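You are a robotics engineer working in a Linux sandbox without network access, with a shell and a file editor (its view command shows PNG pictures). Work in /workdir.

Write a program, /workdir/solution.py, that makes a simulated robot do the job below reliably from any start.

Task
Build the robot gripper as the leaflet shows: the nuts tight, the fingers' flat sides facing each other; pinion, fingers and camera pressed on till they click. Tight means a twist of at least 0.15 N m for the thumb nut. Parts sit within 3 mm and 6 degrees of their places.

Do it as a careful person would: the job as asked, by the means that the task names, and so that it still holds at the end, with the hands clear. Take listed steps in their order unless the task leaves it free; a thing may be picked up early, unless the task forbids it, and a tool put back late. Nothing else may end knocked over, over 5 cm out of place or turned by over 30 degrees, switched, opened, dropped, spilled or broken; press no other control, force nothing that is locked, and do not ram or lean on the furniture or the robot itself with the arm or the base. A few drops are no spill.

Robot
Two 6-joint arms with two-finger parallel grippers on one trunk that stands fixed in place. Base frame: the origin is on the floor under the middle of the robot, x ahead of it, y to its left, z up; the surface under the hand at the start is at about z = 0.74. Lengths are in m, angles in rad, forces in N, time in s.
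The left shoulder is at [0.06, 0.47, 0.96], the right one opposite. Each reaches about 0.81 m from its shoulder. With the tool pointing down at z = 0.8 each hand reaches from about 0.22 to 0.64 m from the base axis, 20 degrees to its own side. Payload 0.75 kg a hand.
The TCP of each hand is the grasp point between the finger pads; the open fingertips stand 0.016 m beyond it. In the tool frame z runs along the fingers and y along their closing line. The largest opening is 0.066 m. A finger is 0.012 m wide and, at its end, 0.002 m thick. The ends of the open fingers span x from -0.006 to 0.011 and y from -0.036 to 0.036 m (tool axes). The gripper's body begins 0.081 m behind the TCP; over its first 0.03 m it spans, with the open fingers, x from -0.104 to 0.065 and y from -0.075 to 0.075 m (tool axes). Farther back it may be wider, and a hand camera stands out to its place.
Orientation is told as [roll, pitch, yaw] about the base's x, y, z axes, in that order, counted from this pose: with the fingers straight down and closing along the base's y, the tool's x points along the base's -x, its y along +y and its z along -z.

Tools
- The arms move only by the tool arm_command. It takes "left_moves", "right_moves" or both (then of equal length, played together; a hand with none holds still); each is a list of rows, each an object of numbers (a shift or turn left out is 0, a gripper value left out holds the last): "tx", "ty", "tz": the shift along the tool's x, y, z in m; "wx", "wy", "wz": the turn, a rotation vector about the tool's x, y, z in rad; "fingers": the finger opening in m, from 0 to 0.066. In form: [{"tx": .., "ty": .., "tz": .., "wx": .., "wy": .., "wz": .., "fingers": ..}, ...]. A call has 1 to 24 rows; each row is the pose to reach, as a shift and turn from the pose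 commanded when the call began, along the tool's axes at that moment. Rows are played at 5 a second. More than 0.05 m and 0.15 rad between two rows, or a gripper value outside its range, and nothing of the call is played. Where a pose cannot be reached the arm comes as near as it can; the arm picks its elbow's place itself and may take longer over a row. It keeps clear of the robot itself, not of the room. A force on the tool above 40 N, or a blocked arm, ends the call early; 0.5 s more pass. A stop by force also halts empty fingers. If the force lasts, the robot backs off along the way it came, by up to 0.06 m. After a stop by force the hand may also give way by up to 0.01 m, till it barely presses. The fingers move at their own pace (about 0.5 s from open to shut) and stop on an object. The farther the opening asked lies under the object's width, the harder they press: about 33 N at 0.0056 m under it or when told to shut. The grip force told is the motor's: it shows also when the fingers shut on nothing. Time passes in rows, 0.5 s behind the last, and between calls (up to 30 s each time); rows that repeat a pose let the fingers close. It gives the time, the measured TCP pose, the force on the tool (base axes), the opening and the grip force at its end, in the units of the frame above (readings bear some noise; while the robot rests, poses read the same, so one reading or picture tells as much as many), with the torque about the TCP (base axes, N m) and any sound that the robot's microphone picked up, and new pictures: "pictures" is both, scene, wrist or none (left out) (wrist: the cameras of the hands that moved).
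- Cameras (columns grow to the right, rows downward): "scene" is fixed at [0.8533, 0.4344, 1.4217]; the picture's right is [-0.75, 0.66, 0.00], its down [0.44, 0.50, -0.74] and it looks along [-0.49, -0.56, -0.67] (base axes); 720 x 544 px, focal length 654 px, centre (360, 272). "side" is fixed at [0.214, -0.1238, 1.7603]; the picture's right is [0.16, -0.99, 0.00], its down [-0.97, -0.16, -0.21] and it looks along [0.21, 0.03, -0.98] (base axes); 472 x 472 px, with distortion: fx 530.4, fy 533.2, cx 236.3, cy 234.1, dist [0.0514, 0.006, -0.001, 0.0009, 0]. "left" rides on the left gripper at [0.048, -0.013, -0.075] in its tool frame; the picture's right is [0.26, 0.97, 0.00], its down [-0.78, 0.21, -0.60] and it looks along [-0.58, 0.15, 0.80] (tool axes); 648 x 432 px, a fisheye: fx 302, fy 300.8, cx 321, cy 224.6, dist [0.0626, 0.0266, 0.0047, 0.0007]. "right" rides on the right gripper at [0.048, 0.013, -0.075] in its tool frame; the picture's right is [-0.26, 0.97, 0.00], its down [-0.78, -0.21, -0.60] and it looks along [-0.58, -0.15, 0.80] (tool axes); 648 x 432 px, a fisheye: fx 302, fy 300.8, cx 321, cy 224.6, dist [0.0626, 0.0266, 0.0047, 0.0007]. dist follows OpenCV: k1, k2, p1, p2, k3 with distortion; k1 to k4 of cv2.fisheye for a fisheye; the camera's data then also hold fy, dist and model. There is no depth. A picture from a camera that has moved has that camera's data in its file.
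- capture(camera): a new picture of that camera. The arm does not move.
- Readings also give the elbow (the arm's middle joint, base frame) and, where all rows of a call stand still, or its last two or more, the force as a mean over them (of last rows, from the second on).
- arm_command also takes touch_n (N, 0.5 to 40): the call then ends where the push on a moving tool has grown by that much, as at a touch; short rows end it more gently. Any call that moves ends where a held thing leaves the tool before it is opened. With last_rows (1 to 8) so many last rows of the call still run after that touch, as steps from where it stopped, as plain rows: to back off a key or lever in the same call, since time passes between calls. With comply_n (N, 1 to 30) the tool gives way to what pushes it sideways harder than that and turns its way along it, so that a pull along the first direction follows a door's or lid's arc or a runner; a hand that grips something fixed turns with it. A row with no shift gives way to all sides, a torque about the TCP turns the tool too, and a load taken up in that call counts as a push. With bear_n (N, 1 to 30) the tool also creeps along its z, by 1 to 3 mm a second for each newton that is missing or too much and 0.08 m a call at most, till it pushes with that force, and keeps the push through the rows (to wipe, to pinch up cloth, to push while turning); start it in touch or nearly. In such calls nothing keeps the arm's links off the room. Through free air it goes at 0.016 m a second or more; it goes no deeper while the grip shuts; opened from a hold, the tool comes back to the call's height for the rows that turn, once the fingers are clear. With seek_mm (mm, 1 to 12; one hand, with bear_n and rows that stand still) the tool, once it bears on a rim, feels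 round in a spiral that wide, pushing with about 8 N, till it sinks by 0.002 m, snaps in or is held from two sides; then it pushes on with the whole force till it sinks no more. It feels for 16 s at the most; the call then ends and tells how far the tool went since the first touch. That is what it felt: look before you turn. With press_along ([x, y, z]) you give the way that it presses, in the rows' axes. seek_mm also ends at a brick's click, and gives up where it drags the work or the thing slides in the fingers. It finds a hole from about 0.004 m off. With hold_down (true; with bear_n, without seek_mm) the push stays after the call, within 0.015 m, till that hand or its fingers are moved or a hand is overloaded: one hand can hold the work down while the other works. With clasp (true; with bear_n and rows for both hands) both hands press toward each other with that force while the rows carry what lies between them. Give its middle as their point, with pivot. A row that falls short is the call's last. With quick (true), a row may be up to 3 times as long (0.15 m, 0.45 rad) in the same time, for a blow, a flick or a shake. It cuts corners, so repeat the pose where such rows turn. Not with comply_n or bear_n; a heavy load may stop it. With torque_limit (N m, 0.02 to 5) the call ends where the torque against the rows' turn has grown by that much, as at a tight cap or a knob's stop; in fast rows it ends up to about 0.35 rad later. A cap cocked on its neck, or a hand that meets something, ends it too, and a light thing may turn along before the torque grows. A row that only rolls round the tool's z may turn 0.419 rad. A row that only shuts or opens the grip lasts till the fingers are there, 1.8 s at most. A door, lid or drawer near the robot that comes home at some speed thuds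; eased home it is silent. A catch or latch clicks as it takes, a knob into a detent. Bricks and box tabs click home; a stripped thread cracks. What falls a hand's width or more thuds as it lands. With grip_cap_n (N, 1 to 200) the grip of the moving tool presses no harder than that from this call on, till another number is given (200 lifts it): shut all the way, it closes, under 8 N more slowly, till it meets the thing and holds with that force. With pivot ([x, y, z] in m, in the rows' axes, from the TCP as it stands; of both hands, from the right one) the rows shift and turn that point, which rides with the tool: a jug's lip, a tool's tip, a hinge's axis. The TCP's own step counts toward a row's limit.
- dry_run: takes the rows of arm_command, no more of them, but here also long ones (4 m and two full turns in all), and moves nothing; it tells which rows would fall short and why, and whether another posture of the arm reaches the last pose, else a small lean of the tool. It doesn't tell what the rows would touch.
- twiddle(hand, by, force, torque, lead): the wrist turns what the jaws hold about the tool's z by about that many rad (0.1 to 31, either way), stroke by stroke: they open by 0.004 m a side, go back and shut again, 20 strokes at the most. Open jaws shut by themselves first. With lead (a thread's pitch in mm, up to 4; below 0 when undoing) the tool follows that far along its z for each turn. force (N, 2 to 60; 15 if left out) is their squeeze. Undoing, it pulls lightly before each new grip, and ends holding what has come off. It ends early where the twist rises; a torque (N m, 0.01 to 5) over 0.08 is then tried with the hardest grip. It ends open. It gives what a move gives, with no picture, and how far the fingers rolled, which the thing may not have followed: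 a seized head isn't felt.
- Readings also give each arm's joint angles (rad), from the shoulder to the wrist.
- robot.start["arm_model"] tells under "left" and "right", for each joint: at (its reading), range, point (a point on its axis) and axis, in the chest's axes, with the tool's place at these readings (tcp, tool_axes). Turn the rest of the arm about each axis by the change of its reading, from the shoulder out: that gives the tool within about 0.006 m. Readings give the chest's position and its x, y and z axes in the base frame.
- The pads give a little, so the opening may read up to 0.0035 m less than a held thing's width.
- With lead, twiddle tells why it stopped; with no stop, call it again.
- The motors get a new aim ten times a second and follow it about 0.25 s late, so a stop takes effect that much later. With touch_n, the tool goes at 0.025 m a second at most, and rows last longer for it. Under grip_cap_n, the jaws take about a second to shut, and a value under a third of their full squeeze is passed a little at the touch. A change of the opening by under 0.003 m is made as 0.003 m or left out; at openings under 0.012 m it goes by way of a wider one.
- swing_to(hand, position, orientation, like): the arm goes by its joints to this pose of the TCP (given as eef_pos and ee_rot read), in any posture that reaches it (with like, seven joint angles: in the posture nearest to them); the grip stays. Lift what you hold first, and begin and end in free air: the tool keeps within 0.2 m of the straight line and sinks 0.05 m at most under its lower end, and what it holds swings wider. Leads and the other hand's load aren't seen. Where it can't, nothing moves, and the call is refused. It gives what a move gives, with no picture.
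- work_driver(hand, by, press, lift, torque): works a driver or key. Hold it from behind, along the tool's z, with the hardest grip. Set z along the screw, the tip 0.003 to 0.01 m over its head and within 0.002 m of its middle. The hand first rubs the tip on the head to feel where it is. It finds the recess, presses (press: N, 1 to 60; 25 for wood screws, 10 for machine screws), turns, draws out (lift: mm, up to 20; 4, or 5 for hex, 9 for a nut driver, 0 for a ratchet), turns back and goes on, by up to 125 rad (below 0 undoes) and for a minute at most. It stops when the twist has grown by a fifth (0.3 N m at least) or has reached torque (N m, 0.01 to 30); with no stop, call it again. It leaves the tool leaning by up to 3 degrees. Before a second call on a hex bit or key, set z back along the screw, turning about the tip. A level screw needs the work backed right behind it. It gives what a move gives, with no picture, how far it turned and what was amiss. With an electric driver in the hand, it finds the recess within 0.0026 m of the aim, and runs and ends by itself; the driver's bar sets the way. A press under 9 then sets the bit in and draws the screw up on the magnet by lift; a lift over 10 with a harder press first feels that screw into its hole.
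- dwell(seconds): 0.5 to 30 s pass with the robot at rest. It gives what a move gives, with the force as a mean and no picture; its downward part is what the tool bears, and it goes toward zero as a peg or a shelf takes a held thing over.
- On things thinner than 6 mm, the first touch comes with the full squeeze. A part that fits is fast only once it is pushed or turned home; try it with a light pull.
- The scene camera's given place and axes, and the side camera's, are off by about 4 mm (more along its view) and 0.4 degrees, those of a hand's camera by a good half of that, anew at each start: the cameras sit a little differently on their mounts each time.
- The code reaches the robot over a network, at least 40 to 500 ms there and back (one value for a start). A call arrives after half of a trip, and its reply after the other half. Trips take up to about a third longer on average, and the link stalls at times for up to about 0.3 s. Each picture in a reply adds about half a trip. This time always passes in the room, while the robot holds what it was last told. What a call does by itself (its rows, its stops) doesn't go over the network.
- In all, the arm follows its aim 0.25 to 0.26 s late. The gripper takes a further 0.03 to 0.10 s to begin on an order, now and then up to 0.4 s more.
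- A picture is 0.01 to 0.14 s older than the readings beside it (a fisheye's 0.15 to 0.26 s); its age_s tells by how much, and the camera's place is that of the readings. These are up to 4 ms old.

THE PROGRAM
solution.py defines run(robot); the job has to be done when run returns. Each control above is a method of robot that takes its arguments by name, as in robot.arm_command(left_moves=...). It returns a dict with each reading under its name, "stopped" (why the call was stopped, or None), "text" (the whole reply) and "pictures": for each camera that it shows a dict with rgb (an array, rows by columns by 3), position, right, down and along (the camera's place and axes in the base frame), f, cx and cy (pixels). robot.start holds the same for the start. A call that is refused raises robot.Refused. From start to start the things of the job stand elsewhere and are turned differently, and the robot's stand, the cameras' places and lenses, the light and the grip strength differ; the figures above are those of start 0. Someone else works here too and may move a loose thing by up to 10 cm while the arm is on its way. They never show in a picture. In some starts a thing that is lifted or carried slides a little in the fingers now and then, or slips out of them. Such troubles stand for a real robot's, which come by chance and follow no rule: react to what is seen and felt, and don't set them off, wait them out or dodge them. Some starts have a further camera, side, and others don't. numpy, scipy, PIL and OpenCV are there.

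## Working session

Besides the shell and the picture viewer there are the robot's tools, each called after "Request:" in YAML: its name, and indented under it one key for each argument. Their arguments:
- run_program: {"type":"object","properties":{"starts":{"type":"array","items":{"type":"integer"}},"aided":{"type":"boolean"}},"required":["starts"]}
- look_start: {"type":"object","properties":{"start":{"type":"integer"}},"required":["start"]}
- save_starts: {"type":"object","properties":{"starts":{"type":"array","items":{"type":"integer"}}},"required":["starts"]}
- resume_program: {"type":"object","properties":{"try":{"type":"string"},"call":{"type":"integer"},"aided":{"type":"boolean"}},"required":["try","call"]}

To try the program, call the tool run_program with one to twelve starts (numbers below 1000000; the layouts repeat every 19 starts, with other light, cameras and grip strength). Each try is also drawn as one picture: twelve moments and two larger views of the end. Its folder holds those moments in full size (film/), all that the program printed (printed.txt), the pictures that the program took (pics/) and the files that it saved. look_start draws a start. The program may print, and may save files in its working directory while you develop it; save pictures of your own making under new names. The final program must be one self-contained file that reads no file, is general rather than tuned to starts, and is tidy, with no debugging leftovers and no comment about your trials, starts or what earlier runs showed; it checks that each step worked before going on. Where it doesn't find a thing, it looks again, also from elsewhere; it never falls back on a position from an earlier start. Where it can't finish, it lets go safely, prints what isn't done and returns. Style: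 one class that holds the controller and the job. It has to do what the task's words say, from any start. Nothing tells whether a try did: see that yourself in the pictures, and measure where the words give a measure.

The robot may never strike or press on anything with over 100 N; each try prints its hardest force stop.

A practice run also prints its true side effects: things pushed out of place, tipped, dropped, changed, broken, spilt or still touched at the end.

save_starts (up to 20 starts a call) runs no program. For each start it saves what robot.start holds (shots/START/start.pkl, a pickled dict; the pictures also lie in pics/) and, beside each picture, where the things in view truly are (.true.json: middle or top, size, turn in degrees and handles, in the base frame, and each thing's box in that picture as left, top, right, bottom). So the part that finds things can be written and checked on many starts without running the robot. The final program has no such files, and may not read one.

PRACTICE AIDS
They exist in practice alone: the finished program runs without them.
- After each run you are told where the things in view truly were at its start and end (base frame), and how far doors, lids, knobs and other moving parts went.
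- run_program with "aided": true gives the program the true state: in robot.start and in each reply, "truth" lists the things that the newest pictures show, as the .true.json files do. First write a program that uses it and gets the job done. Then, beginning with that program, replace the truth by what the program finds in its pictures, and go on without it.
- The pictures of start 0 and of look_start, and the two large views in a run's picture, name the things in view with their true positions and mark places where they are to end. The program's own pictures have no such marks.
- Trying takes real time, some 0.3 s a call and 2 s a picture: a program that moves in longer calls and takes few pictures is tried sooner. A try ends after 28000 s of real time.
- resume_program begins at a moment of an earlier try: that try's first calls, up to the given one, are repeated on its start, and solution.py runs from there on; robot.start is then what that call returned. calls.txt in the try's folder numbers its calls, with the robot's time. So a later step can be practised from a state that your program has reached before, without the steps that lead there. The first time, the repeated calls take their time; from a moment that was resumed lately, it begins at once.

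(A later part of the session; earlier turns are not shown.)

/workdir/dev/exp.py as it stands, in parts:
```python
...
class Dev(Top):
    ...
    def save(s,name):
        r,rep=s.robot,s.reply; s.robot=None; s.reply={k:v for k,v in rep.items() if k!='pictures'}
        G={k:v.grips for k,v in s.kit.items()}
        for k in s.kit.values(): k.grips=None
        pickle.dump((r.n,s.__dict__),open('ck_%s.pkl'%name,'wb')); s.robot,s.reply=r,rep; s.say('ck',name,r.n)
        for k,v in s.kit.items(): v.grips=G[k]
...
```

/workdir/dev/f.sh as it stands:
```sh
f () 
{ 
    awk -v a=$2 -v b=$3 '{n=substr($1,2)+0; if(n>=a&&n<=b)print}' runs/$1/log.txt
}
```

View /workdir/tmp/a.png

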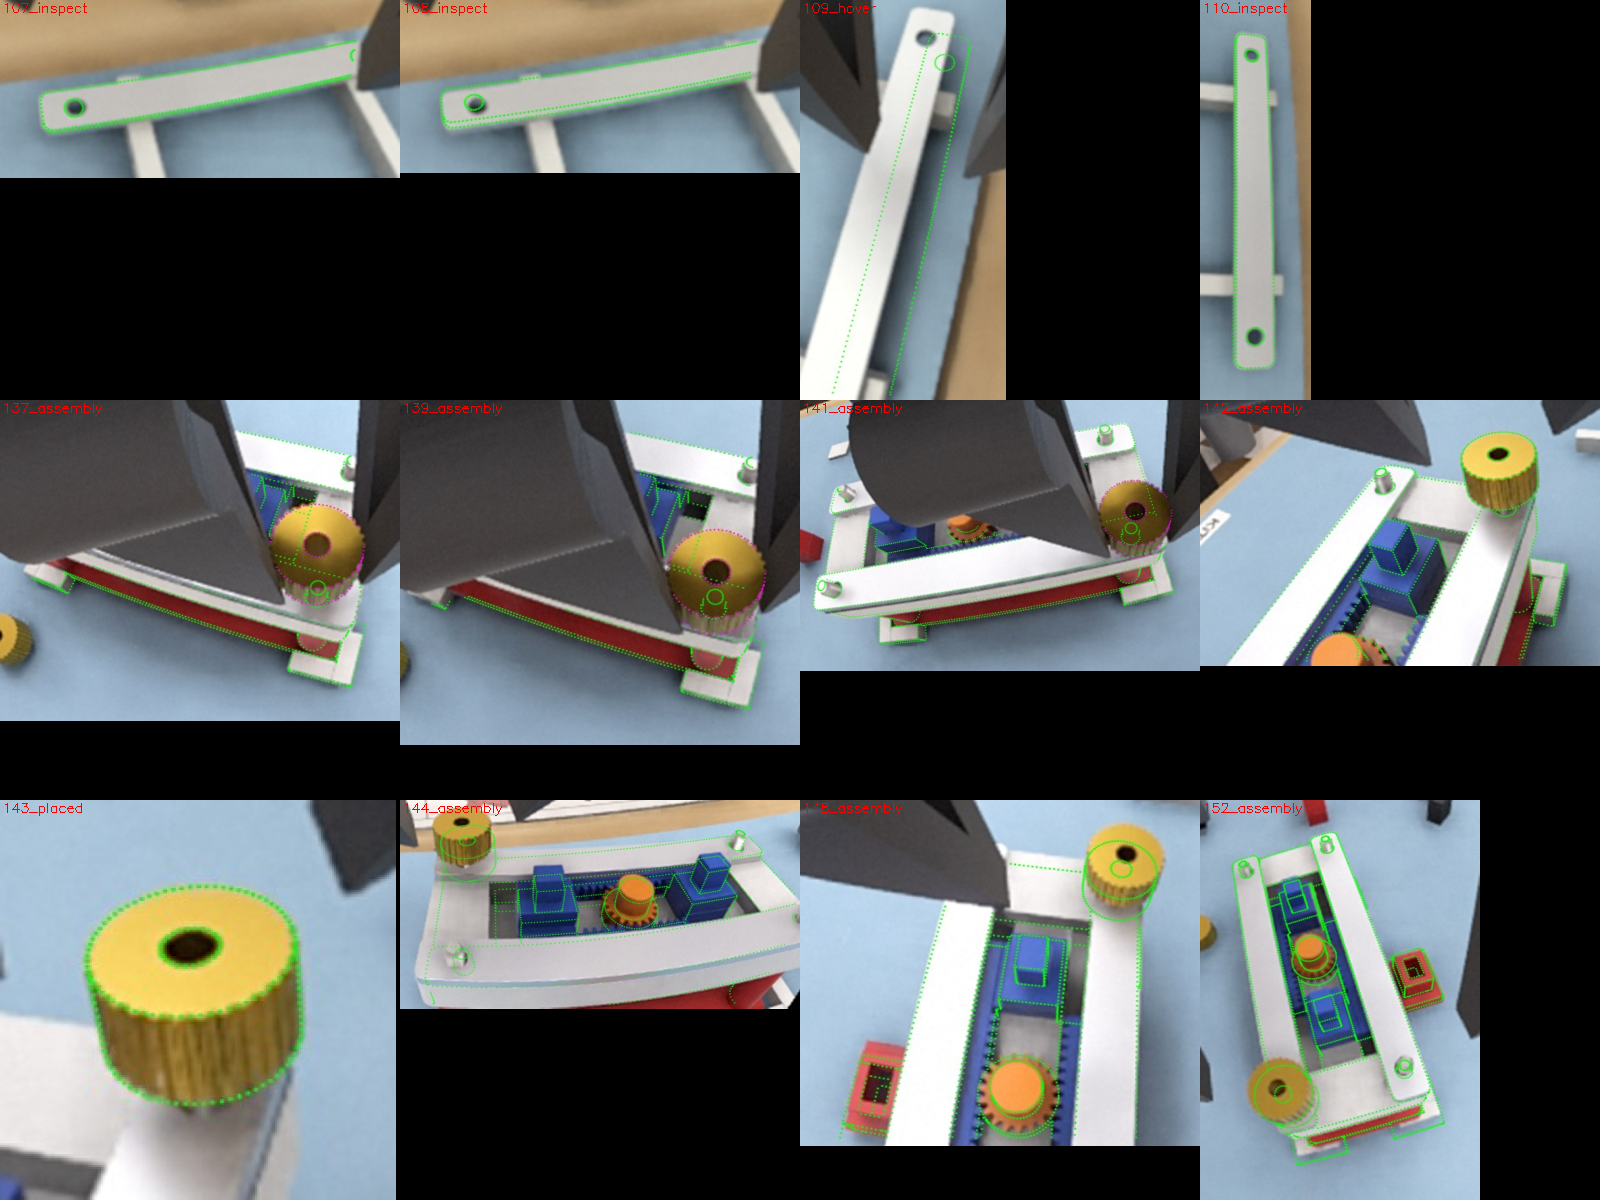

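```bash
cd /workdir; cat > dev/st_nut.py <<'E'
import re,sys,glob
for f in sorted(glob.glob('/workdir/runs/%s_start*/log.txt'%sys.argv[1])):
    out=[];cur=None
    for l in open(f):
        if 'STARTED' in l: cur=dict(n=0,creeps=[],c=0,st=l.split('STARTED')[1].strip(),lag=[])
        elif cur is None: continue
        elif ' creep ' in l: cur['c']+=1; cur['tw']=l.split('twist')[1].split()[0]
        elif ' turned ' in l: cur['lag'].append([int(x) for x in re.search(r'twist \S+ \[(.*?)\]',l).group(1).split()])
        elif 'STROKE' in l:
            w=l.split(); i=w.index('STROKE'); cur['n']+=1
            if cur['c']: cur['creeps'].append('%s:%d'%(w[i+8],cur['c'])); cur['c']=0
            if w[i+9]=='True':
                import numpy as np
                print(f.split('/')[3][4:],w[i+1],'tilt',w[i+3],'len',w[i+6],'n',cur['n'],'turns',w[i+8],'tw',cur['tw'],cur['creeps'],np.median(cur['lag'],0).astype(int),cur['st'])
E
python dev/st_nut.py 035
```

```text
start1 left tilt 12 len 23 n 13 turns 6.12 tw 0.37 ['6.12:2'] [  2  25 -15   3   7   4] [ 0.5 -0.3  5.2] 3
start1 right tilt 12 len 20 n 15 turns 6.25 tw 0.31 ['6.25:2'] [ 0 14  4  1 -2  9] [0.6 0.3 7. ] 6
start1 left tilt 0 len 40 n 8 turns 6.10 tw 0.27 ['6.10:1'] [ 1 -3 -5  2  4  5] [-0.6  0.1  6. ] 3
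start1 right tilt 0 len 40 n 8 turns 6.50 tw 0.37 ['6.50:9'] [  0 -16  10   0  -1   6] [0.1 0.3 6.5] 14
start10 left tilt 29 len 20 n 15 turns 6.08 tw 0.29 ['6.08:1'] [ 4 22 -7  4  4  2] [-0.5  0.7  6. ] 11
start10 right tilt 40 len 13 n 24 turns 6.48 tw 0.49 ['6.48:5'] [  2  30 -18   4   7  -8] [-1.3 -0.1  5.7] 9
start10 left tilt 0 len 40 n 7 turns 6.17 tw 0.27 ['6.17:1'] [  0 -16  12  -1  -8   9] [0.4 0.3 5.5] 18
start10 right tilt 38 len 16 n 18 turns 6.12 tw 0.27 ['6.12:1'] [  0  19 -11   5   4  -3] [-1.   0.2  6. ] 10
start11 left tilt 0 len 40 n 7 turns 6.08 tw 0.30 ['6.08:1'] [ 0 -7  2  1  0  6] [0.5 0.1 5. ] 16
start11 left tilt 29 len 18 n 16 turns 6.02 tw 0.41 ['6.02:1'] [  2  22 -13   2   6   1] [-0.5  0.2  6. ] 14
start11 left tilt 0 len 40 n 7 turns 6.17 tw 0.31 ['6.17:1'] [ 0 -9  5  0 -1  3] [ 0.1 -0.1  6. ] 18
start11 left tilt 0 len 17 n 18 turns 6.06 tw 0.34 ['6.06:3'] [ 0 20 -6  1  0  6] [-1.  -0.1  5.8] 11
start12 left tilt 20 len 21 n 14 turns 6.12 tw 0.39 ['6.12:1'] [ -1  22 -11  -1   5   1] [0.4 0.  5. ] 14
start12 right tilt 12 len 21 n 14 turns 6.06 tw 0.31 ['6.06:2'] [ 3 17 -4 -2 -1  4] [-0.7  0.4  5.8] 14
start12 left tilt 0 len 40 n 8 turns 6.17 tw 0.29 ['6.17:2'] [  1 -10   0  -3   1   7] [-0.6 -0.2  5.6] 6
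start13 right tilt 21 len 17 n 17 turns 6.02 tw 0.33 ['6.02:4'] [  0  22 -11   1   7   5] [-0.8  0.1  6. ] 14
start13 right tilt 0 len 40 n 7 turns 6.10 tw 0.33 ['6.10:1'] [ -1 -14   7   0  -5   7] [-0.4 -0.3  5.8] 17
start13 right tilt 0 len 40 n 7 turns 6.10 tw 0.31 ['6.10:5'] [-1 -9  1  1  0  8] [-0.5  0.6  5.8] 15
start17 left tilt 12 len 20 n 15 turns 6.15 tw 0.34 ['6.15:1'] [ 1 14 -1  0  2  6] [ 0.2 -0.1  6.3] 6
start17 right tilt 11 len 21 n 14 turns 6.06 tw 0.42 ['6.06:1'] [ 3 18 -7  0  1  6] [-0.3 -0.   5.6] 14
start17 left tilt 0 len 40 n 8 turns 6.23 tw 0.36 ['6.23:1'] [  0 -20   5   2   1   0] [-0.5  0.1  5.7] 6
start17 right tilt 0 len 40 n 8 turns 6.31 tw 0.39 ['6.31:5'] [  0 -13  12   1  -5   9] [0.4 0.1 5.6] 14
start2 right tilt 30 len 18 n 16 turns 5.98 tw 0.41 ['5.98:3'] [  0  22 -11   4   7   1] [-0.4  0.3  5.9] 13
start2 right tilt 0 len 40 n 7 turns 6.12 tw 0.28 ['6.12:1'] [  1 -12   8   1  -4   2] [0.3 0.4 6.2] 18
start2 right tilt 0 len 40 n 8 turns 6.25 tw 0.28 ['6.25:3'] [  0 -12   6   1  -3   4] [-0.1  0.3  5.7] 15
start2 right tilt 0 len 40 n 7 turns 6.12 tw 0.29 ['6.12:7'] [  1 -10   7   0  -1   9] [0.3 0.  5.4] 16
start3 left tilt 38 len 17 n 16 turns 5.77 tw 0.37 ['5.77:1'] [ 1 19 -4  7  3  3] [-0.7  0.1  6.4] 9
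start3 right tilt 0 len 40 n 8 turns 6.27 tw 0.38 ['6.27:5'] [  0 -17  17   3  -8   4] [-0.   0.1  5.8] 15
start3 left tilt 21 len 20 n 15 turns 6.17 tw 0.36 ['6.17:2'] [  1  23 -17   1  10  -2] [-0.8  0.1  5.9] 12
start3 right tilt 0 len 40 n 7 turns 6.17 tw 0.34 ['6.17:6'] [ -1 -15  12  -3  -4   6] [-0.4 -0.   5.1] 18
start4 left tilt 0 len 40 n 7 turns 6.06 tw 0.27 ['6.06:2'] [  2 -12   5  -1  -2   8] [1.1 0.  5.7] 15
start4 left tilt 21 len 16 n 18 turns 6.04 tw 0.45 ['6.04:3'] [ 4 20 -6 -2  4  4] [-1.  -0.3  5.4] 8
start4 left tilt 0 len 40 n 7 turns 6.08 tw 0.33 ['6.08:1'] [  1 -12   4   1   0   6] [ 0.4 -0.4  6.1] 14
start4 left tilt 12 len 23 n 13 turns 6.04 tw 0.33 ['6.04:4'] [ 0 21 -8 -2  4  6] [-0.7 -0.3  5.9] 8
start5 right tilt 29 len 20 n 4 turns 1.61 tw 0.26 ['0.91:8', '1.61:1'] [  2  23 -11   2   8   6] [0.8 0.8 5.4] 4
start8 right tilt 29 len 20 n 15 turns 6.21 tw 0.39 ['6.21:1'] [  3  23 -12   6   8   2] [0.7 0.1 6.1] 4
start8 right tilt 0 len 40 n 7 turns 6.10 tw 0.29 ['6.10:8'] [  1 -10   2   0  -1   6] [0.5 0.3 6.3] 15
start8 right tilt 0 len 40 n 7 turns 6.17 tw 0.34 ['6.17:2'] [ 0 -8  1  0  0  8] [ 0.3 -0.1  5.3] 18
start8 right tilt 1 len 40 n 8 turns 6.15 tw 0.30 ['6.10:8', '6.15:1'] [  2 -11   9   0  -5   6] [0.4 0.2 5.3] 15
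```

```bash
cd /workdir; . dev/f.sh; f 035_start5 236 272 | grep "turned\|anchor\|down" | cut -c1-170; grep -n "" runs/035_start5/calls.log | sed -n 240,262p | cut -c1-200; python - <<'E'
from PIL import Image
a=[Image.open('/workdir/runs/035_start5/film/%s.png'%n) for n in('07_572s','08_794s','09_978s')]
print(a[0].size)
W=sum(i.width for i in a); im=Image.new('RGB',(W,a[0].height)); x=0
for i in a: im.paste(i,(x,0)); x+=i.width
im.save('/workdir/tmp/a.png')
E
```

```text
[240 743] down [ 1.9  0.6  0.8 -0.2 -0.1  0.2]
[242 746] down [-0.2 -0.1 -0.1 -0.   0.1 -0.3]
[244 754]   turned  twist 0.02 [  3  28 -24   4  14   5] [ -9.4 -12.7   2.1] [0.07, -0.19, 0.14]
[249 768]   turned  twist 0.20 [  4  25 -15   5  10  20] [ -8.1 -12.1   3.4] [-0.14, -0.17, 0.16]
[262 794]   turned  twist 0.06 [ 1 21 -8 -1  7  8] [ -9.1 -12.1   2. ] [0.32, -0.07, 0.22]
[268 808] anchor right True [ 0  1 -2  0  2  3]
[268 808]   turned stopped in row 15 (right hand): the torque grew by the amoun twist -0.00 [ 0  1 -2  0  2  3] [-0.2 -2.   0. ] [0.27, 0.06, 0.1]
240:240 742.9 arm_command 
241:241 744.6 arm_command 
242:242 746.2 arm_command 
243:243 747.3 arm_command 
244:244 753.8 arm_command 
245:245 754.9 arm_command 
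246:246 756.0 arm_command 
247:247 761.0 arm_command 
248:248 762.1 arm_command 
249:249 768.2 arm_command 
250:250 769.5 arm_command 
251:251 770.9 arm_command 
252:252 772.1 arm_command 
253:253 773.4 arm_command 
254:254 774.7 arm_command 
255:255 775.9 arm_command 
256:256 777.2 arm_command 
257:257 778.4 arm_command 
258:258 779.5 arm_command 
259:259 780.6 arm_command 
260:260 786.0 arm_command 
261:261 787.1 arm_command 
262:262 793.6 arm_command 
(640, 400)
```

View /workdir/tmp/a.png

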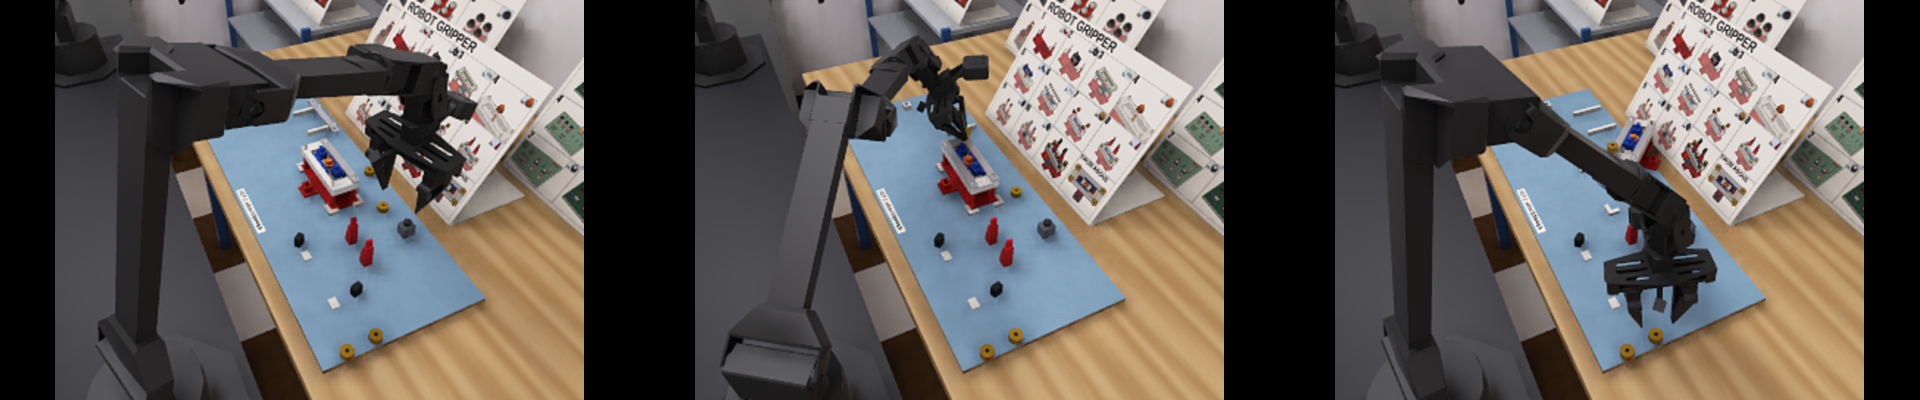

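```bash
cd /workdir; . dev/f.sh; f 035_start1 55 150 | grep "TRY\|TROUBLE\|SINK\|MOVE\|shut\|HOME" | cut -c1-125 | awk 'NR<22||NR%4==0||NR>52'; f 035_start1 55 150 | grep "hold\|assem" | cut -c1-100| sed -n '1,14p;60,66p;96,110p'
```

```text
[58 218] MOVE track left final [15, 15] elbow [np.float64(1.54), np.float64(0.69)] w 60 [0. 0. 8.]
[61 228] shut left [-0.5  0.3  0.5  0.1 -0.2 -0. ] open 58.9 of 60.0 32.1
[63 231] TROUBLE the track slipped out of the fingers
[77 271] MOVE track left final [15, 15] elbow [np.float64(1.54), np.float64(0.69)] w 60 [0. 0. 8.]
[80 281] shut left [ 0.3  0.9  0.3 -0.   0.1  0.1] open 58.9 of 60.0 31.4
[84 293] TRY track 1 [-0.2  1.1] aim [0. 0.] z 6.5 [ 0.2  0.3 -0.3] enc 842.8 Fz 2.6 bias [ 0.1 -0.9  1.9] 
[85 297] TRY track 2 [ 3.  -0.1] aim [0. 0.] z -5.6 [ 0.  -0.1  0. ] enc 830.8 Fz 1.6 bias [-1.4 -0.8  1.9] 
[86 300] TRY track 3 [ 5.8 -1.4] aim [0. 0.] z -1.2 [-0.1 -0.3  0.4] enc 835.3 Fz 9.0 bias [-3.8 -0.3  1.9] 
[87 304] TRY track 4 [ 5.8 -1.9] aim [0. 0.] z -0.9 [-0.1 -0.4 -0. ] enc 835.3 Fz 10.0 bias [-5.8  0.4  1.9] 
[88 307] TRY track 5 [4.5 0.1] aim [0. 0.] z -3.3 [-0.  -0.1  0.3] enc 835.9 Fz 9.5 bias [-7.4  0.4  1.9] 
[89 311] TRY track 6 [ 3.6 -1. ] aim [0. 0.] z -6.0 [-0.1 -0.5  0.1] enc 836.2 Fz 6.4 bias [-8.   0.7  1.9] 
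[90 314] TRY track 7 [1.6 0.3] aim [0. 0.] z -6.4 [-0.1  0.3 -0.1] enc 835.8 Fz 7.4 bias [-8.   0.6  1.9] 
[91 316] SINK left 19.1 F [ 0.7 -1.1  9.2] [-1 22 11  4 -6  2] 
[92 319] TRY track 8 [4.  2.9] aim [0. 0.] z -6.4 [-0.  -0.2  0. ] enc 835.8 Fz 10.0 bias [-8.  -0.4  1.9] 
[93 322] TRY track 9 [2.4 2. ] aim [0. 0.] z -9.8 [-0.1  0.  -0.2] enc 835.3 Fz 8.3 bias [-8.  -1.1  1.9] 
[94 326] TRY track 10 [2.4 2. ] aim [0. 0.] z -12.7 [-0.   0.3  0. ] enc 835.3 Fz 6.3 bias [-8.  -1.8  1.9] 
[95 330] TRY track 11 [ 0.7 -0.6] aim [0. 0.] z -16.1 [0.  0.4 0. ] enc 834.9 Fz 7.8 bias [-8.  -1.6  1.9] 
[96 332] SINK left 10.4 F [ 2.8 -1.3 10.6] [ 1 25 13  5 -8  3] 
[97 335] TRY track 12 [-0.7  1.8] aim [-0.2  0. ] z -18.5 [ 0.1  0.7 -0.5] enc 835.6 Fz 6.3 bias [-7.8 -2.2  1.9] 
[98 337] SINK left 7.4 F [0.1 0.  9.4] [-2 23 12  5 -9  3] 
[99 340] TRY track 13 [-0.2  0.4] aim [0. 0.] z -17.3 [ 0.1  0.5 -0. ] enc 835.5 Fz 6.0 bias [-7.8 -2.3  1.9] 
[102 348] SINK left 8.9 F [-6.9  7.4  9.6] [  1  24  14   1 -16   5] 
[106 360] TRY track 17 [-2.5  3.6] aim [ 0.  -0.5] z -18.0 [-0.4  2.2 -0.8] enc 835.4 Fz 7.5 bias [-6.  -5.   1.9] 
[110 373] TRY track 20 [-2.9  2.9] aim [ 0.  -0.5] z -17.1 [-0.8  2.1 -1.5] enc 835.6 Fz 9.3 bias [-4.1 -8.   1.9] 
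[114 387] TRY track 24 [-1.3  3.2] aim [ 0.  -0.5] z -17.9 [-0.8  2.8 -0.5] enc 836.4 Fz 8.4 bias [-0.8 -8.   1.9] 
[118 400] TRY track 27 [-2.3  2.2] aim [ 0.  -0.5] z -16.7 [-0.4  3.4 -1. ] enc 836.6 Fz 11.4 bias [ 1.3 -8.   1.9] 
[122 411] SINK left 7.3 F [ 4.2 -5.  11.6] [ 2 27  3  6  4 -5] 
[126 426] TRY track 33 [ 4.  -8.8] aim [ 0.  -0.5] z 1.5 [-0.2 -3.3  2.8] enc 836.8 Fz 11.7 bias [ 1.8 -5.1  1.9] 
[130 440] TRY track 37 [ 4.1 -3.7] aim [ 0.  -0.5] z -0.2 [-0.2 -0.5  0.4] enc 834.9 Fz 7.5 bias [-4.2  0.5  1.9] 
[131 444] TRY track 38 [ 5.9 -1.2] aim [ 0.  -0.5] z -0.2 [-0.2 -0.3  0.3] enc 835.0 Fz 8.1 bias [-6.2  0.7  1.9] 
[132 447] TRY track 39 [ 5.3 -0.3] aim [ 0.  -0.5] z -0.4 [-0.3 -0.3  0.2] enc 834.6 Fz 7.8 bias [-8.   0.6  1.9] 
[133 450] TRY track 40 [7.1 0. ] aim [ 0.  -0.5] z -0.2 [-0.1 -0.3  0.1] enc 834.9 Fz 7.9 bias [-8.   0.4  1.9] 
[134 454] TRY track 41 [ 7.4 -3.5] aim [ 0.  -0.5] z -0.4 [-0.2 -0.3  0.1] enc 834.7 Fz 9.8 bias [-8.   1.5  1.9] 
[135 457] TRY track 42 [ 4.8 -2.9] aim [ 0.  -0.5] z -0.3 [-0.2 -0.5  0. ] enc 834.9 Fz 9.0 bias [-8.   2.3  1.9] 
[136 460] TRY track 43 [ 6.4 -0.1] aim [ 0.  -0.5] z -0.5 [-0.2  0.1 -0. ] enc 834.7 Fz 7.6 bias [-8.   2.1  1.9] 
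[137 464] TRY track 44 [10.2 -2.6] aim [ 0.  -0.5] z -0.5 [-0.3 -0.1 -0. ] enc 834.7 Fz 9.7 bias [-8.   2.9  1.9] 
[138 467] TRY track 45 [8.5 1.4] aim [ 0.  -0.5] z -0.6 [-0.2  0.1  0.3] enc 834.5 Fz 7.9 bias [-8.   2.2  1.9] 
[138 467] TROUBLE the track does not go on
[145 487] MOVE track left final [15, 15] elbow [np.float64(1.85), np.float64(0.69)] w 60 [0. 0. 8.]
[148 496] shut left [-0.1  1.3 -0.4 -0.2  0.   0.2] open 58.9 of 60.0 31.9
[57 214]   assembly sup 0.67 n 1332 [-0.1 -0.1 -0.  -0.3  0.2 -0.1] #16
[81 282]   hold sup 0.82 n 851 in 0.86 [-0.   0.2 -0.4 -0.2 -0.4  0.2] #22
[83 290]   hold sup 0.80 n 852 in 0.72 [ 0.2 -0.1 -0.1 -0.1 -0.5 -0. ] #23
[83 290]   assembly sup 0.00 n 0 [0. 0. 0. 0. 0. 0.] #24
[84 293]   hold sup 0.81 n 852 in 0.72 [ 0.  -0.  -0.   0.  -0.1  0. ] #25
[84 293]   assembly sup 0.00 n 0 [0. 0. 0. 0. 0. 0.] #26
[85 297]   hold sup 0.81 n 851 in 0.73 [ 0. -0.  0.  0. -0.  0.] #27
[85 297]   assembly sup 0.01 n 11 [-3.4  0.2  0.1  0.   0.1 -0. ] #28
[86 300]   hold sup 0.80 n 853 in 0.74 [ 0.  -0.1  0.  -0.4 -0.   0. ] #29
[86 300]   assembly sup 0.01 n 19 [-6.6  0.3  0.2 -0.   0.2 -0.1] #30
[87 304]   hold sup 0.81 n 853 in 0.73 [ 0.  -0.   0.  -0.2 -0.   0. ] #31
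[87 304]   assembly sup 0.02 n 21 [-9.2  0.4  0.1 -0.   0.1 -0.1] #32
[88 307]   hold sup 0.81 n 853 in 0.73 [-0. -0. -0. -0.  0.  0.] #33
[88 307]   assembly sup 0.02 n 19 [-9.1  0.4  3.1 -0.   0.1 -0.1] #34
[119 404]   assembly sup 0.36 n 26 [  9.1 -10.3  17.    0.   -7.1   4.2] #80
[121 409]   hold sup 0.78 n 847 in 0.73 [-0.   0.1  0.   0.5  0.  -0. ] #81
[121 409]   assembly sup 0.33 n 72 [ 10.6 -11.5  20.5  -0.4  -7.7   3.6] #82
[123 415]   hold sup 0.78 n 850 in 0.73 [ 0.  -0.1  0.1 -0.2 -0.1  0. ] #83
[123 415]   assembly sup 0.38 n 68 [  9.4 -14.4  20.6   0.   -7.4   2.6] #84
[124 418]   hold sup 0.78 n 848 in 0.73 [-0.   0.1  0.   0.5  0.  -0. ] #85
[124 418]   assembly sup 0.36 n 65 [  8.5 -13.4  20.   -0.1  -7.4   2.5] #86
```

```bash
cd /workdir; cat > dev/st_land.py <<'E'
import re,sys,glob,collections
import numpy as np
D=collections.defaultdict(list)
for f in sorted(glob.glob('/workdir/runs/%s_start*/log.txt'%sys.argv[1])):
    last=None;st=f.split('/')[3].split('start')[1]
    for l in open(f):
        if ' TRY ' in l:
            w=l.split(); last=(w[3],int(w[4]),np.array(re.search(r'\d \[(.*?)\] aim',l).group(1).split(),float))
        elif last and ('DONE' in l or 'TROUBLE' in l):
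            D[last[0]].append('%s:%d%s'%(st,last[1],'!' if 'TROUBLE' in l else '')+('(%.1f,%.1f)'%tuple(last[2]) if len(sys.argv)>2 else '')); last=None
for k,v in D.items(): print(k,' '.join(v))
E
python dev/st_land.py 035
```

```text
servo 1:2 10:2 11:2 12:2 13:2 17:3 2:2 3:2 4:3 5:2 7:2 8:2
track 1:45! 1:3 10:2 11:2 12:45! 12:45! 12:4 13:2 17:4 2:2 3:2 4:2 5:2 7:2 8:3
pinion 1:2 10:2 11:5 12:2 13:2 17:7 2:5 3:45! 3:2 4:2 5:2 7:3 8:3
rack 1:2 1:3 10:2 10:2 11:2 11:2 12:2 12:3 13:3 13:2 17:3 17:2 2:2 2:2 3:3 3:2 4:3 4:2 5:2 5:2 7:2 8:3 8:2
keeper 1:2 1:4 10:2 10:3 11:2 11:2 12:2 12:2 13:3 13:2 17:4! 17:2 17:6 2:2 2:2 3:6 3:2 4:2 4:2 5:6 5:2 8:2 8:2
nut 1:1 1:2 1:2 1:2 10:2 10:2 10:2 10:2 11:2 11:2 11:2 11:3 12:2 12:2 12:2 13:2 13:2 13:2 17:2 17:2 17:2 17:2 2:2 2:2 2:2 2:2 3:2 3:2 3:2 3:2 4:2 4:2 4:2 4:2 5:2! 5:16! 5:5! 5:16! 8:2 8:2 8:2 8:2
finger 1:2 1:3 10:2 10:2 11:2 17:2 17:2 2:4 2:2 3:2 3:2 4:2 4:2 8:2 8:2
pad 1:45! 1:8 1:2 10:2 10:6 17:3 2:2 2:3 3:2 3:3 4:2 4:2 8:2 8:3
camera 1:2 10:45! 10:2 2:2 3:45! 3:6 4:2 8:2
```

```bash
cd /workdir; . dev/f.sh; g(){ echo "== $1"; f $1 $2 $3 | grep "TRY\|TROUBLE\|SINK\|MOVE\|shut\|HOME\|hold\|assem\|slider" | cut -c1-125 | head -$4; }; g 035_start12 45 112 22; g 035_start3 85 145 30;  g 035_start3 670 738 26; g 035_start10 755 816 26; g 035_start1 655 721 36
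```

```text
== 035_start12
[48 189] shut right [ 0.1 -0.2  1.6  0.1 -0.   0. ] open 23.0 of 24.0 32.1
[49 191]   hold sup 0.58 n 385 in 0.76 [-0.  -0.3 -0.3 -1.3  0.1  0. ] #7
[50 194]   hold sup 0.58 n 385 in 0.72 [-0.1  0.1  0.   0.7  0.1  0. ] #8
[50 194]   assembly sup 0.70 n 744 [ 0.1 -0.2  0.1 -0.  -0.1 -0. ] #9
[51 197]   hold sup 0.58 n 385 in 0.70 [ 0.1  0.  -0.1  0.  -0.2 -0. ] #10
[51 197]   assembly sup 0.71 n 772 [ 0.2 -0.1 -0.1 -0.1 -0.1 -0.1] #11
[51 197] TRY servo 1 [-1.3  0.3] aim [0. 0.] z 6.3 [ 0.   0.1 -0.1] enc 807.3 Fz 1.7 bias [ 1.1 -0.2  2. ] 
[52 201]   hold sup 0.53 n 342 in 0.58 [-0.3 -0.5  0.2 -0.3  0.4 -0.2] #12
[52 201]   assembly sup 0.68 n 809 [ 0.3 -0.2 -0.   0.  -0.1 -0.1] #13
[52 201] TRY servo 2 [-0.4 -0.4] aim [0. 0.] z -5.6 [-0.4  0.1 -0. ] enc 795.3 Fz 2.1 bias [ 1.2 -0.3  2. ] 
[54 204] SINK left -0.0 F [-1.  -1.2  6.7] [ 2 20  5 -5 -6 -1] 
[56 207]   hold sup 0.47 n 333 in 0.45 [-0.1 -0.5  0.2 -0.3  0.2 -0.2] #14
[56 207]   assembly sup 0.68 n 810 [ 0.2 -0.2 -0.1 -0.1 -0.1  0. ] #15
[56 207] HOME [-0.3 -0.4  1.6] [-0.4  0.3 -0.4] F [-8.  -9.2 -0.2] False
[59 211]   assembly sup 0.65 n 1520 [ 0.2 -0.1  0.7 -0.2 -0.   0. ] #16
[61 218] MOVE track left final [15, 15] elbow [np.float64(1.19), np.float64(0.73)] w 60 [  0. -20.   8.]
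[64 228] shut left [-1.2 -0.6  0.   0.1 -0.1  0.1] open 59.0 of 60.0 31.5
[65 230]   hold sup 0.82 n 684 in 0.90 [-0.1  0.1 -0.6 -0.1 -0.2  0.3] #20
[67 238]   hold sup 0.77 n 689 in 0.75 [ 0.1 -0.2 -0.1  0.  -0.4  0. ] #21
[67 238]   assembly sup 0.00 n 0 [0. 0. 0. 0. 0. 0.] #22
[68 240]   hold sup 0.78 n 688 in 0.75 [ 0.   0.  -0.  -0.  -0.1  0. ] #23
[68 240]   assembly sup 0.00 n 0 [0. 0. 0. 0. 0. 0.] #24
== 035_start3
[85 311] MOVE pinion left final [29, 30] elbow [np.float64(0.87), np.float64(0.73)] w 13 [ 0.   0.  15.5]
[92 333] shut left [-1.   0.5  0.1 -0.1  0.   0.1] open 11.4 of 13.0 33.3
[93 335]   hold sup 0.59 n 139 in 0.70 [-1.3 -0.5  0.3  0.8 -0.5  0. ] #37
[94 340]   hold sup 0.55 n 141 in 0.70 [-0.8 -0.4 -1.2 -0.7  1.2 -0. ] #38
[94 340]   assembly sup 0.70 n 937 [-0.2  1.2  0.4 -0.1 -0.1 -0.3] #39
[95 343]   hold sup 0.57 n 144 in 0.78 [-0.3 -0.3 -0.7  0.4 -0.6  0. ] #40
[95 343]   assembly sup 0.68 n 883 [-0.3  1.2  0.3 -0.1 -0.1 -0.2] #41
[95 343] TRY pinion 1 [ 1.  -0.2] aim [0. 0.] z 5.7 [1.2 0.2 0.3] enc 841.0 Fz 2.8 bias [-0.7 -0.2  2. ] 
[96 347]   hold sup 0.59 n 140 in 0.88 [ 0.3  0.1  0.   6.7 -9.6  0.2] #42
[96 347]   assembly sup 0.66 n 852 [-0.2  1.4  0.1  0.   0.  -0.3] #43
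[96 347] TRY pinion 2 [ 1.3 -1.8] aim [0. 0.] z -0.6 [10.3  3.6  0.2] enc 834.2 Fz 4.7 bias [-1.4  1.   2. ] 
[97 351]   hold sup 0.56 n 140 in 0.79 [ 0.3  0.3  0.2  0.1  0.2 -0. ] #44
[97 351]   assembly sup 0.70 n 1021 [-0.1  1.  -0.1  0.  -0.  -0.2] #45
[97 351] TRY pinion 3 [0.6 0.4] aim [0. 0.] z 0.2 [-0.4 -0.1 -0.1] enc 832.9 Fz 6.6 bias [-1.7  1.   2. ] 
[98 355]   hold sup 0.54 n 141 in 0.80 [ 0.4  0.2  0.3  0.4 -0.4  0. ] #46
[98 355]   assembly sup 0.69 n 1010 [ 0.2  1.3  0.1  0.   0.  -0.2] #47
[98 355] TRY pinion 4 [-1.4 -0.3] aim [-0.2  0. ] z 0.4 [ 0.2  0.3 -0. ] enc 833.1 Fz 6.8 bias [-1.3  1.3  2. ] 
[99 358]   hold sup 0.59 n 142 in 0.72 [ 0.4  0.3  0.1  0.  -0.2  0. ] #48
[99 358]   assembly sup 0.68 n 970 [ 0.2  1.1  0.4 -0.1  0.  -0.1] #49
[99 358] TRY pinion 5 [-0.6  0.3] aim [ 0.  -0.2] z -4.8 [ 0.6  0.1 -0.2] enc 828.1 Fz 4.6 bias [-1.2  1.2  2. ] 
[100 360] SINK left 0.3 F [-2.4  3.   6.7] [  2  22  10 -10  -9  13] 
[106 372]   hold sup 0.54 n 92 in 0.60 [-5.7 -3.3  5.8 -5.7  8.5 -0.3] #50
[106 372]   assembly sup 0.68 n 1006 [-0.4  1.3  0.3 -0.1 -0.2  0.2] #51
[106 372] TRY pinion 6 [ 3.2 -5.4] aim [ 0.  -0.2] z 1.2 [-9.4 -3.1 -0.5] enc 828.3 Fz 4.4 bias [-1.7  0.8  2. ] 
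[107 378]   hold sup 0.56 n 90 in 0.61 [-0.1 -0.1 -0.2  0.1 -0.5  0. ] #52
[107 378]   assembly sup 0.69 n 1007 [-0.4  1.5 -0.2 -0.  -0.   0.2] #53
[107 378] TRY pinion 7 [ 0.  -1.6] aim [ 0.  -0.2] z -0.4 [ 0.1 -0.1 -0.2] enc 828.7 Fz 8.2 bias [-1.7  1.2  2. ] 
[108 381]   hold sup 0.62 n 90 in 0.64 [ 0.1  0.   0.  -0.1 -0.2 -0. ] #54
[108 381]   assembly sup 0.69 n 993 [-0.6  1.3 -0.2  0.   0.1  0.1] #55
[108 381] TRY pinion 8 [1.5 0.2] aim [0. 0.] z -0.3 [ 0.1 -0.5  0.1] enc 828.8 Fz 6.3 bias [-2.2  1.2  2. ] 
== 035_start3
[670 2100]   hold sup 0.48 n 102 in 0.83 [-0.1 -0.1  0.1 -0.2  0.4  0.1] #360
[670 2100]   assembly sup 0.76 n 500 [ 1.6  1.2 -0.3  0.1 -0.4  0. ] #361
[670 2100]   slider 1 y 6 fill 793/986 sup 0.63 n 183 [0.6 6.3 0. ] [ 0.1  0.6 -0. ] #362
[670 2100] HOME [0.3 0.4 0.8] [0.7 0.  0.2] F [4.  2.6 0.4] False
[673 2105]   assembly sup 0.76 n 519 [ 1.7  0.9 -0.3 -0.1 -0.3 -0. ] #363
[673 2105]   slider -1 y 3 fill 106/140 sup 0.61 n 26 [-0.3  3.2 -0. ] [-0.   0.   0.4] #364
[673 2105]   slider 1 y 7 fill 795/970 sup 0.71 n 304 [ 0.4  6.2 -0. ] [ 0.3  0.2 -0.1] #365
[674 2112]   assembly sup 0.69 n 835 [ 1.3  0.8 -0.4 -0.4 -0.2  0.1] #367
[674 2112]   slider 1 y 6 fill 1149/1401 sup 0.64 n 272 [1.  5.8 0.3] [ 0.4 -0.4 -0.2] #368
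[676 2116]   assembly sup 0.68 n 723 [ 1.4  0.9 -0.3 -0.2 -0.2  0.1] #369
[678 2119]   assembly sup 0.70 n 689 [ 1.2  0.9 -0.2 -0.2 -0.2  0.1] #370
[680 2122]   assembly sup 0.68 n 701 [ 1.   0.8 -0.  -0.3 -0.1  0.1] #371
[684 2129]   assembly sup 0.68 n 859 [ 1.2  0.9 -0.  -0.2 -0.2  0.1] #372
[684 2129]   slider 1 y 2 fill 1107/1328 sup 0.59 n 85 [-0.1  1.7  0.2] [ 0.2  0.6 -0.1] #373
[687 2141] MOVE camera left final [22, 23] elbow [np.float64(0.69), np.float64(0.5)] w 26 [ 0.  0. 22.]
[690 2150] shut left [-0.2 -1.  -1.5 -0.2 -0.   0. ] open 24.7 of 26.0 33.1
[691 2152]   hold sup 0.63 n 207 in 0.75 [-1.  -0.2 -0.3 -0.1  1.  -0. ] #376
[693 2161]   hold sup 0.53 n 251 in 0.92 [-0.1  0.  -0.7  0.   0.5  0. ] #377
[693 2161]   assembly sup 0.62 n 1138 [ 0.9  1.  -0.1 -0.4  0.1  0. ] #378
[694 2166]   hold sup 0.49 n 208 in 0.93 [ 0.7  0.  -0.1 -0.  -1.1 -0.2] #379
[694 2166]   assembly sup 0.58 n 1085 [ 1.2  1.1 -0.2 -0.4  0.  -0. ] #380
[694 2166] TRY camera 1 [-1.5  1.5] aim [0. 0.] z 4.3 [ 1.2  1.3 -0.1] enc 807.8 Fz 0.8 bias [ 0.6 -1.2  3.7] 
[695 2170]   hold sup 0.50 n 204 in 0.93 [-0.  -0.1  0.1 -0.   0.  -0. ] #381
[695 2170]   assembly sup 0.56 n 1066 [ 1.3  1.3 -0.9 -0.4  0.   0.1] #382
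[695 2170] TRY camera 2 [ 1.4 -1.2] aim [0. 0.] z -0.9 [-0.2 -0.5 -0.1] enc 801.7 Fz 5.7 bias [-0.1 -0.5  3.7] 
[696 2173]   hold sup 0.52 n 204 in 0.93 [ 0.3 -0.  -0.  -0.  -0.6  0.1] #383
== 035_start10
[756 2312] shut left [ 2.8 -0.2 -1.   0.4  0.3  0.2] open 25.0 of 26.0 26.7
[757 2314]   hold sup 0.62 n 208 in 0.90 [-0.5 -0.1  0.1  0.2 -0.5  0.1] #297
[760 2329]   hold sup 0.50 n 207 in 0.92 [-0.  -0.  -0.3 -0.   0.2 -0.1] #298
[760 2329]   assembly sup 0.58 n 1149 [ 1.4  0.6 -0.4 -0.1  0.  -0.2] #299
[761 2332]   hold sup 0.50 n 207 in 0.93 [ 0.1 -0.  -0.2 -0.  -0.1  0. ] #300
[761 2332]   assembly sup 0.55 n 1137 [ 1.2  0.6 -0.4 -0.1  0.1 -0.2] #301
[761 2332] TRY camera 1 [-1.7 -0.8] aim [0. 0.] z 10.3 [ 0.3 -0.3  0. ] enc 814.6 Fz 3.2 bias [ 1.3  0.7 -1.3] 
[762 2336]   hold sup 0.49 n 207 in 0.93 [-0.2 -0.   0.3 -0.   0.2 -0.1] #302
[762 2336]   assembly sup 0.54 n 1058 [ 1.7  0.5 -0.7 -0.2  0.  -0.2] #303
[762 2336] TRY camera 2 [-0.1 -0.6] aim [0. 0.] z -1.7 [-0.2 -0.2 -0.3] enc 801.9 Fz 7.4 bias [ 1.4  1.  -1.3] 
[763 2341]   hold sup 0.49 n 209 in 0.93 [-0.1 -0.   0.  -0.1  0.1 -0.1] #304
[763 2341]   assembly sup 0.52 n 1048 [ 1.7  0.6 -1.1 -0.2  0.  -0.1] #305
[763 2341] TRY camera 3 [-0.2  0.7] aim [0.  0.2] z -2.8 [ 0.2 -0.2 -0. ] enc 800.3 Fz 6.9 bias [ 1.5  0.8 -1.3] 
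[764 2343] SINK left 8.4 F [-1.9 -0.1  6.8] [  5  26   5   0 -11  -2] 
[765 2346]   hold sup 0.50 n 208 in 0.93 [-0.  -0.   0.1  0.   0.  -0. ] #306
[765 2346]   assembly sup 0.51 n 1057 [ 2.   0.4 -0.7 -0.1 -0.  -0.1] #307
[765 2346] TRY camera 4 [-0.2  0.9] aim [0.2 0. ] z -2.0 [ 0.2 -0.  -0.3] enc 801.4 Fz 6.8 bias [ 1.7  0.5 -1.3] 
[766 2350]   hold sup 0.49 n 209 in 0.93 [-0.  -0.   0.  -0.1 -0.   0. ] #308
[766 2350]   assembly sup 0.51 n 1054 [ 1.9  0.4 -0.6 -0.1  0.   0.1] #309
[766 2350] TRY camera 5 [-0.2  0.3] aim [0.2 0. ] z -2.7 [ 0.1  0.1 -0.2] enc 800.8 Fz 6.7 bias [ 1.8  0.4 -1.3] 
[767 2353] SINK left 8.2 F [-2.3  1.9  8. ] [ 4 27  2 -3 -8  0] 
[768 2356]   hold sup 0.50 n 208 in 0.93 [ 0.  -0.  -0.1 -0.1 -0.  -0. ] #310
[768 2356]   assembly sup 0.53 n 1065 [ 2.2  0.3 -0.6 -0.  -0.2  0.1] #311
[768 2356] TRY camera 6 [-0.1 -0. ] aim [ 0.5 -0.2] z -2.0 [ 0.1  0.  -0.2] enc 801.3 Fz 8.4 bias [ 2.   0.3 -1.3] 
[769 2360]   hold sup 0.48 n 209 in 0.92 [ 0.1 -0.   0.  -0.  -0.2  0. ] #312
[769 2360]   assembly sup 0.51 n 1061 [ 2.1  0.2 -0.9 -0.1 -0.   0.1] #313
== 035_start1
[657 1933] shut right [ 1.1  0.9  0.8 -0.1  0.2 -0.1] open 14.8 of 16.0 32.2
[658 1935]   hold sup 0.66 n 232 in 0.77 [-0.6  0.6 -0.4 -0.   0.7 -0.1] #307
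[659 1940]   hold sup 0.69 n 233 in 0.82 [-0.1 -0.2 -0.1 -0.2 -0.1  0. ] #308
[659 1940]   assembly sup 0.72 n 720 [ 1.3 -1.1 -0.9 -0.3  0.1 -0.2] #309
[659 1940]   slider 1 y -1 fill 265/301 sup 0.67 n 47 [-0.  -1.2  0. ] [-0.   0.   0.1] #310
[660 1943]   hold sup 0.66 n 233 in 0.84 [-0.1 -0.1  0.1 -0.1  0.1 -0.1] #311
[660 1943]   assembly sup 0.72 n 759 [ 0.6 -1.1 -0.6 -0.3  0.2 -0.2] #312
[660 1943]   slider 1 y -1 fill 234/274 sup 0.60 n 29 [-0.  -1.3  0. ] [ 0.  -0.   0.1] #313
[660 1943] TRY finger 1 [-1.4  0.9] aim [0. 0.] z 9.0 [ 0.5  0.1 -0.2] enc 866.1 Fz 3.6 bias [ 1.  -0.8 -0. ] 
[661 1947]   hold sup 0.61 n 233 in 0.82 [ 0.1  0.  -0.1  0.  -0.1 -0.2] #314
[661 1947]   assembly sup 0.67 n 801 [ 0.9 -1.2 -0.7 -0.4  0.4 -0.3] #315
[661 1947]   slider 1 y 0 fill 235/259 sup 0.66 n 28 [ 0.1 -0.8 -0. ] [-0. -0.  0.] #316
[661 1947] TRY finger 2 [0.  0.9] aim [0. 0.] z -1.8 [ 0.2 -0.6 -0. ] enc 855.5 Fz 6.1 bias [ 1.  -1.5 -0. ] 
[662 1951]   hold sup 0.64 n 233 in 0.82 [ 0.1 -0.1  0.2 -0.1 -0.1 -0.2] #317
[662 1951]   assembly sup 0.66 n 794 [ 0.8 -0.9 -0.6 -0.3  0.2 -0.2] #318
[662 1951]   slider 1 y -1 fill 221/257 sup 0.66 n 27 [-0.1 -1.   0. ] [ 0.  -0.   0.2] #319
[662 1951] TRY finger 3 [-0.1 -0.3] aim [ 0.  -0.2] z -4.9 [-0.1  0.1 -0. ] enc 852.3 Fz 3.5 bias [ 1.1 -1.4 -0. ] 
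[664 1955] SINK left -0.3 F [2.8 2.6 5.7] [ 2 19 10 -1  0 -4] 
[670 1964]   assembly sup 0.77 n 1335 [ 1.4 -1.  -0.8 -0.2  0.  -0.2] #320
[670 1964]   slider -1 y 2 fill 717/1132 sup 0.65 n 419 [ 0.4  1.9 -0.2] [-0.   0.1  0.3] #321
[670 1964]   slider 1 y -1 fill 609/910 sup 0.57 n 408 [ 0.2 -1.  -0.2] [-0.1  0.1 -0.2] #322
[671 1970] MOVE pad right final [15, 15] elbow [np.float64(1.21), np.float64(0.69)] w 18 [ 0.  0. 11.]
[674 1978] shut right [0.3 0.2 0.5 0.  0.3 0.2] open 16.7 of 18.0 31.8
[675 1980]   hold sup 0.68 n 79 in 0.85 [ 0.2 -0.1 -1.4  0.5  0.2 -0.1] #326
[676 1984]   hold sup 0.58 n 73 in 0.87 [ 0.   0.1  0.8 -1.   0.   0. ] #327
[676 1984]   assembly sup 0.78 n 839 [ 1.6 -1.2 -1.3 -0.2  0.2 -0.2] #328
[676 1984]   slider -1 y 2 fill 374/686 sup 0.67 n 255 [0.6 1.9 0.1] [-0.1  0.3  0.4] #329
[677 1988]   hold sup 0.63 n 75 in 0.87 [ 0.1  0.1  0.6 -0.3  0.1  0.1] #330
[677 1988]   assembly sup 0.76 n 833 [ 1.  -0.9 -1.1 -0.2  0.2 -0.2] #331
[677 1988]   slider -1 y 2 fill 284/531 sup 0.71 n 195 [0.8 2.1 0.1] [-0.1  1.   0.5] #332
[677 1988] TRY pad 1 [-3.6  0.3] aim [0. 0.] z 2.7 [-0.6  0.2  0.2] enc 901.3 Fz 0.5 bias [ 2.3 -0.4  5.4] 
[678 1992]   hold sup 0.63 n 76 in 0.88 [ 0.1  0.   0.6 -0.2  0.1  0.1] #333
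[678 1992]   assembly sup 0.77 n 825 [ 0.7 -0.6 -1.1 -0.1  0.2 -0.2] #334
[678 1992]   slider -1 y 2 fill 163/423 sup 0.66 n 150 [ 0.5  1.9 -0. ] [0.1 0.4 0.3] #335
[678 1992] TRY pad 2 [2.6 2.3] aim [0. 0.] z 1.7 [ 0.3 -0.2  0.2] enc 899.5 Fz 5.0 bias [ 1.4 -1.4  5.4] 
[679 1995]   hold sup 0.63 n 74 in 0.86 [ 0.1  0.1  0.4 -0.1  0.   0. ] #336
```

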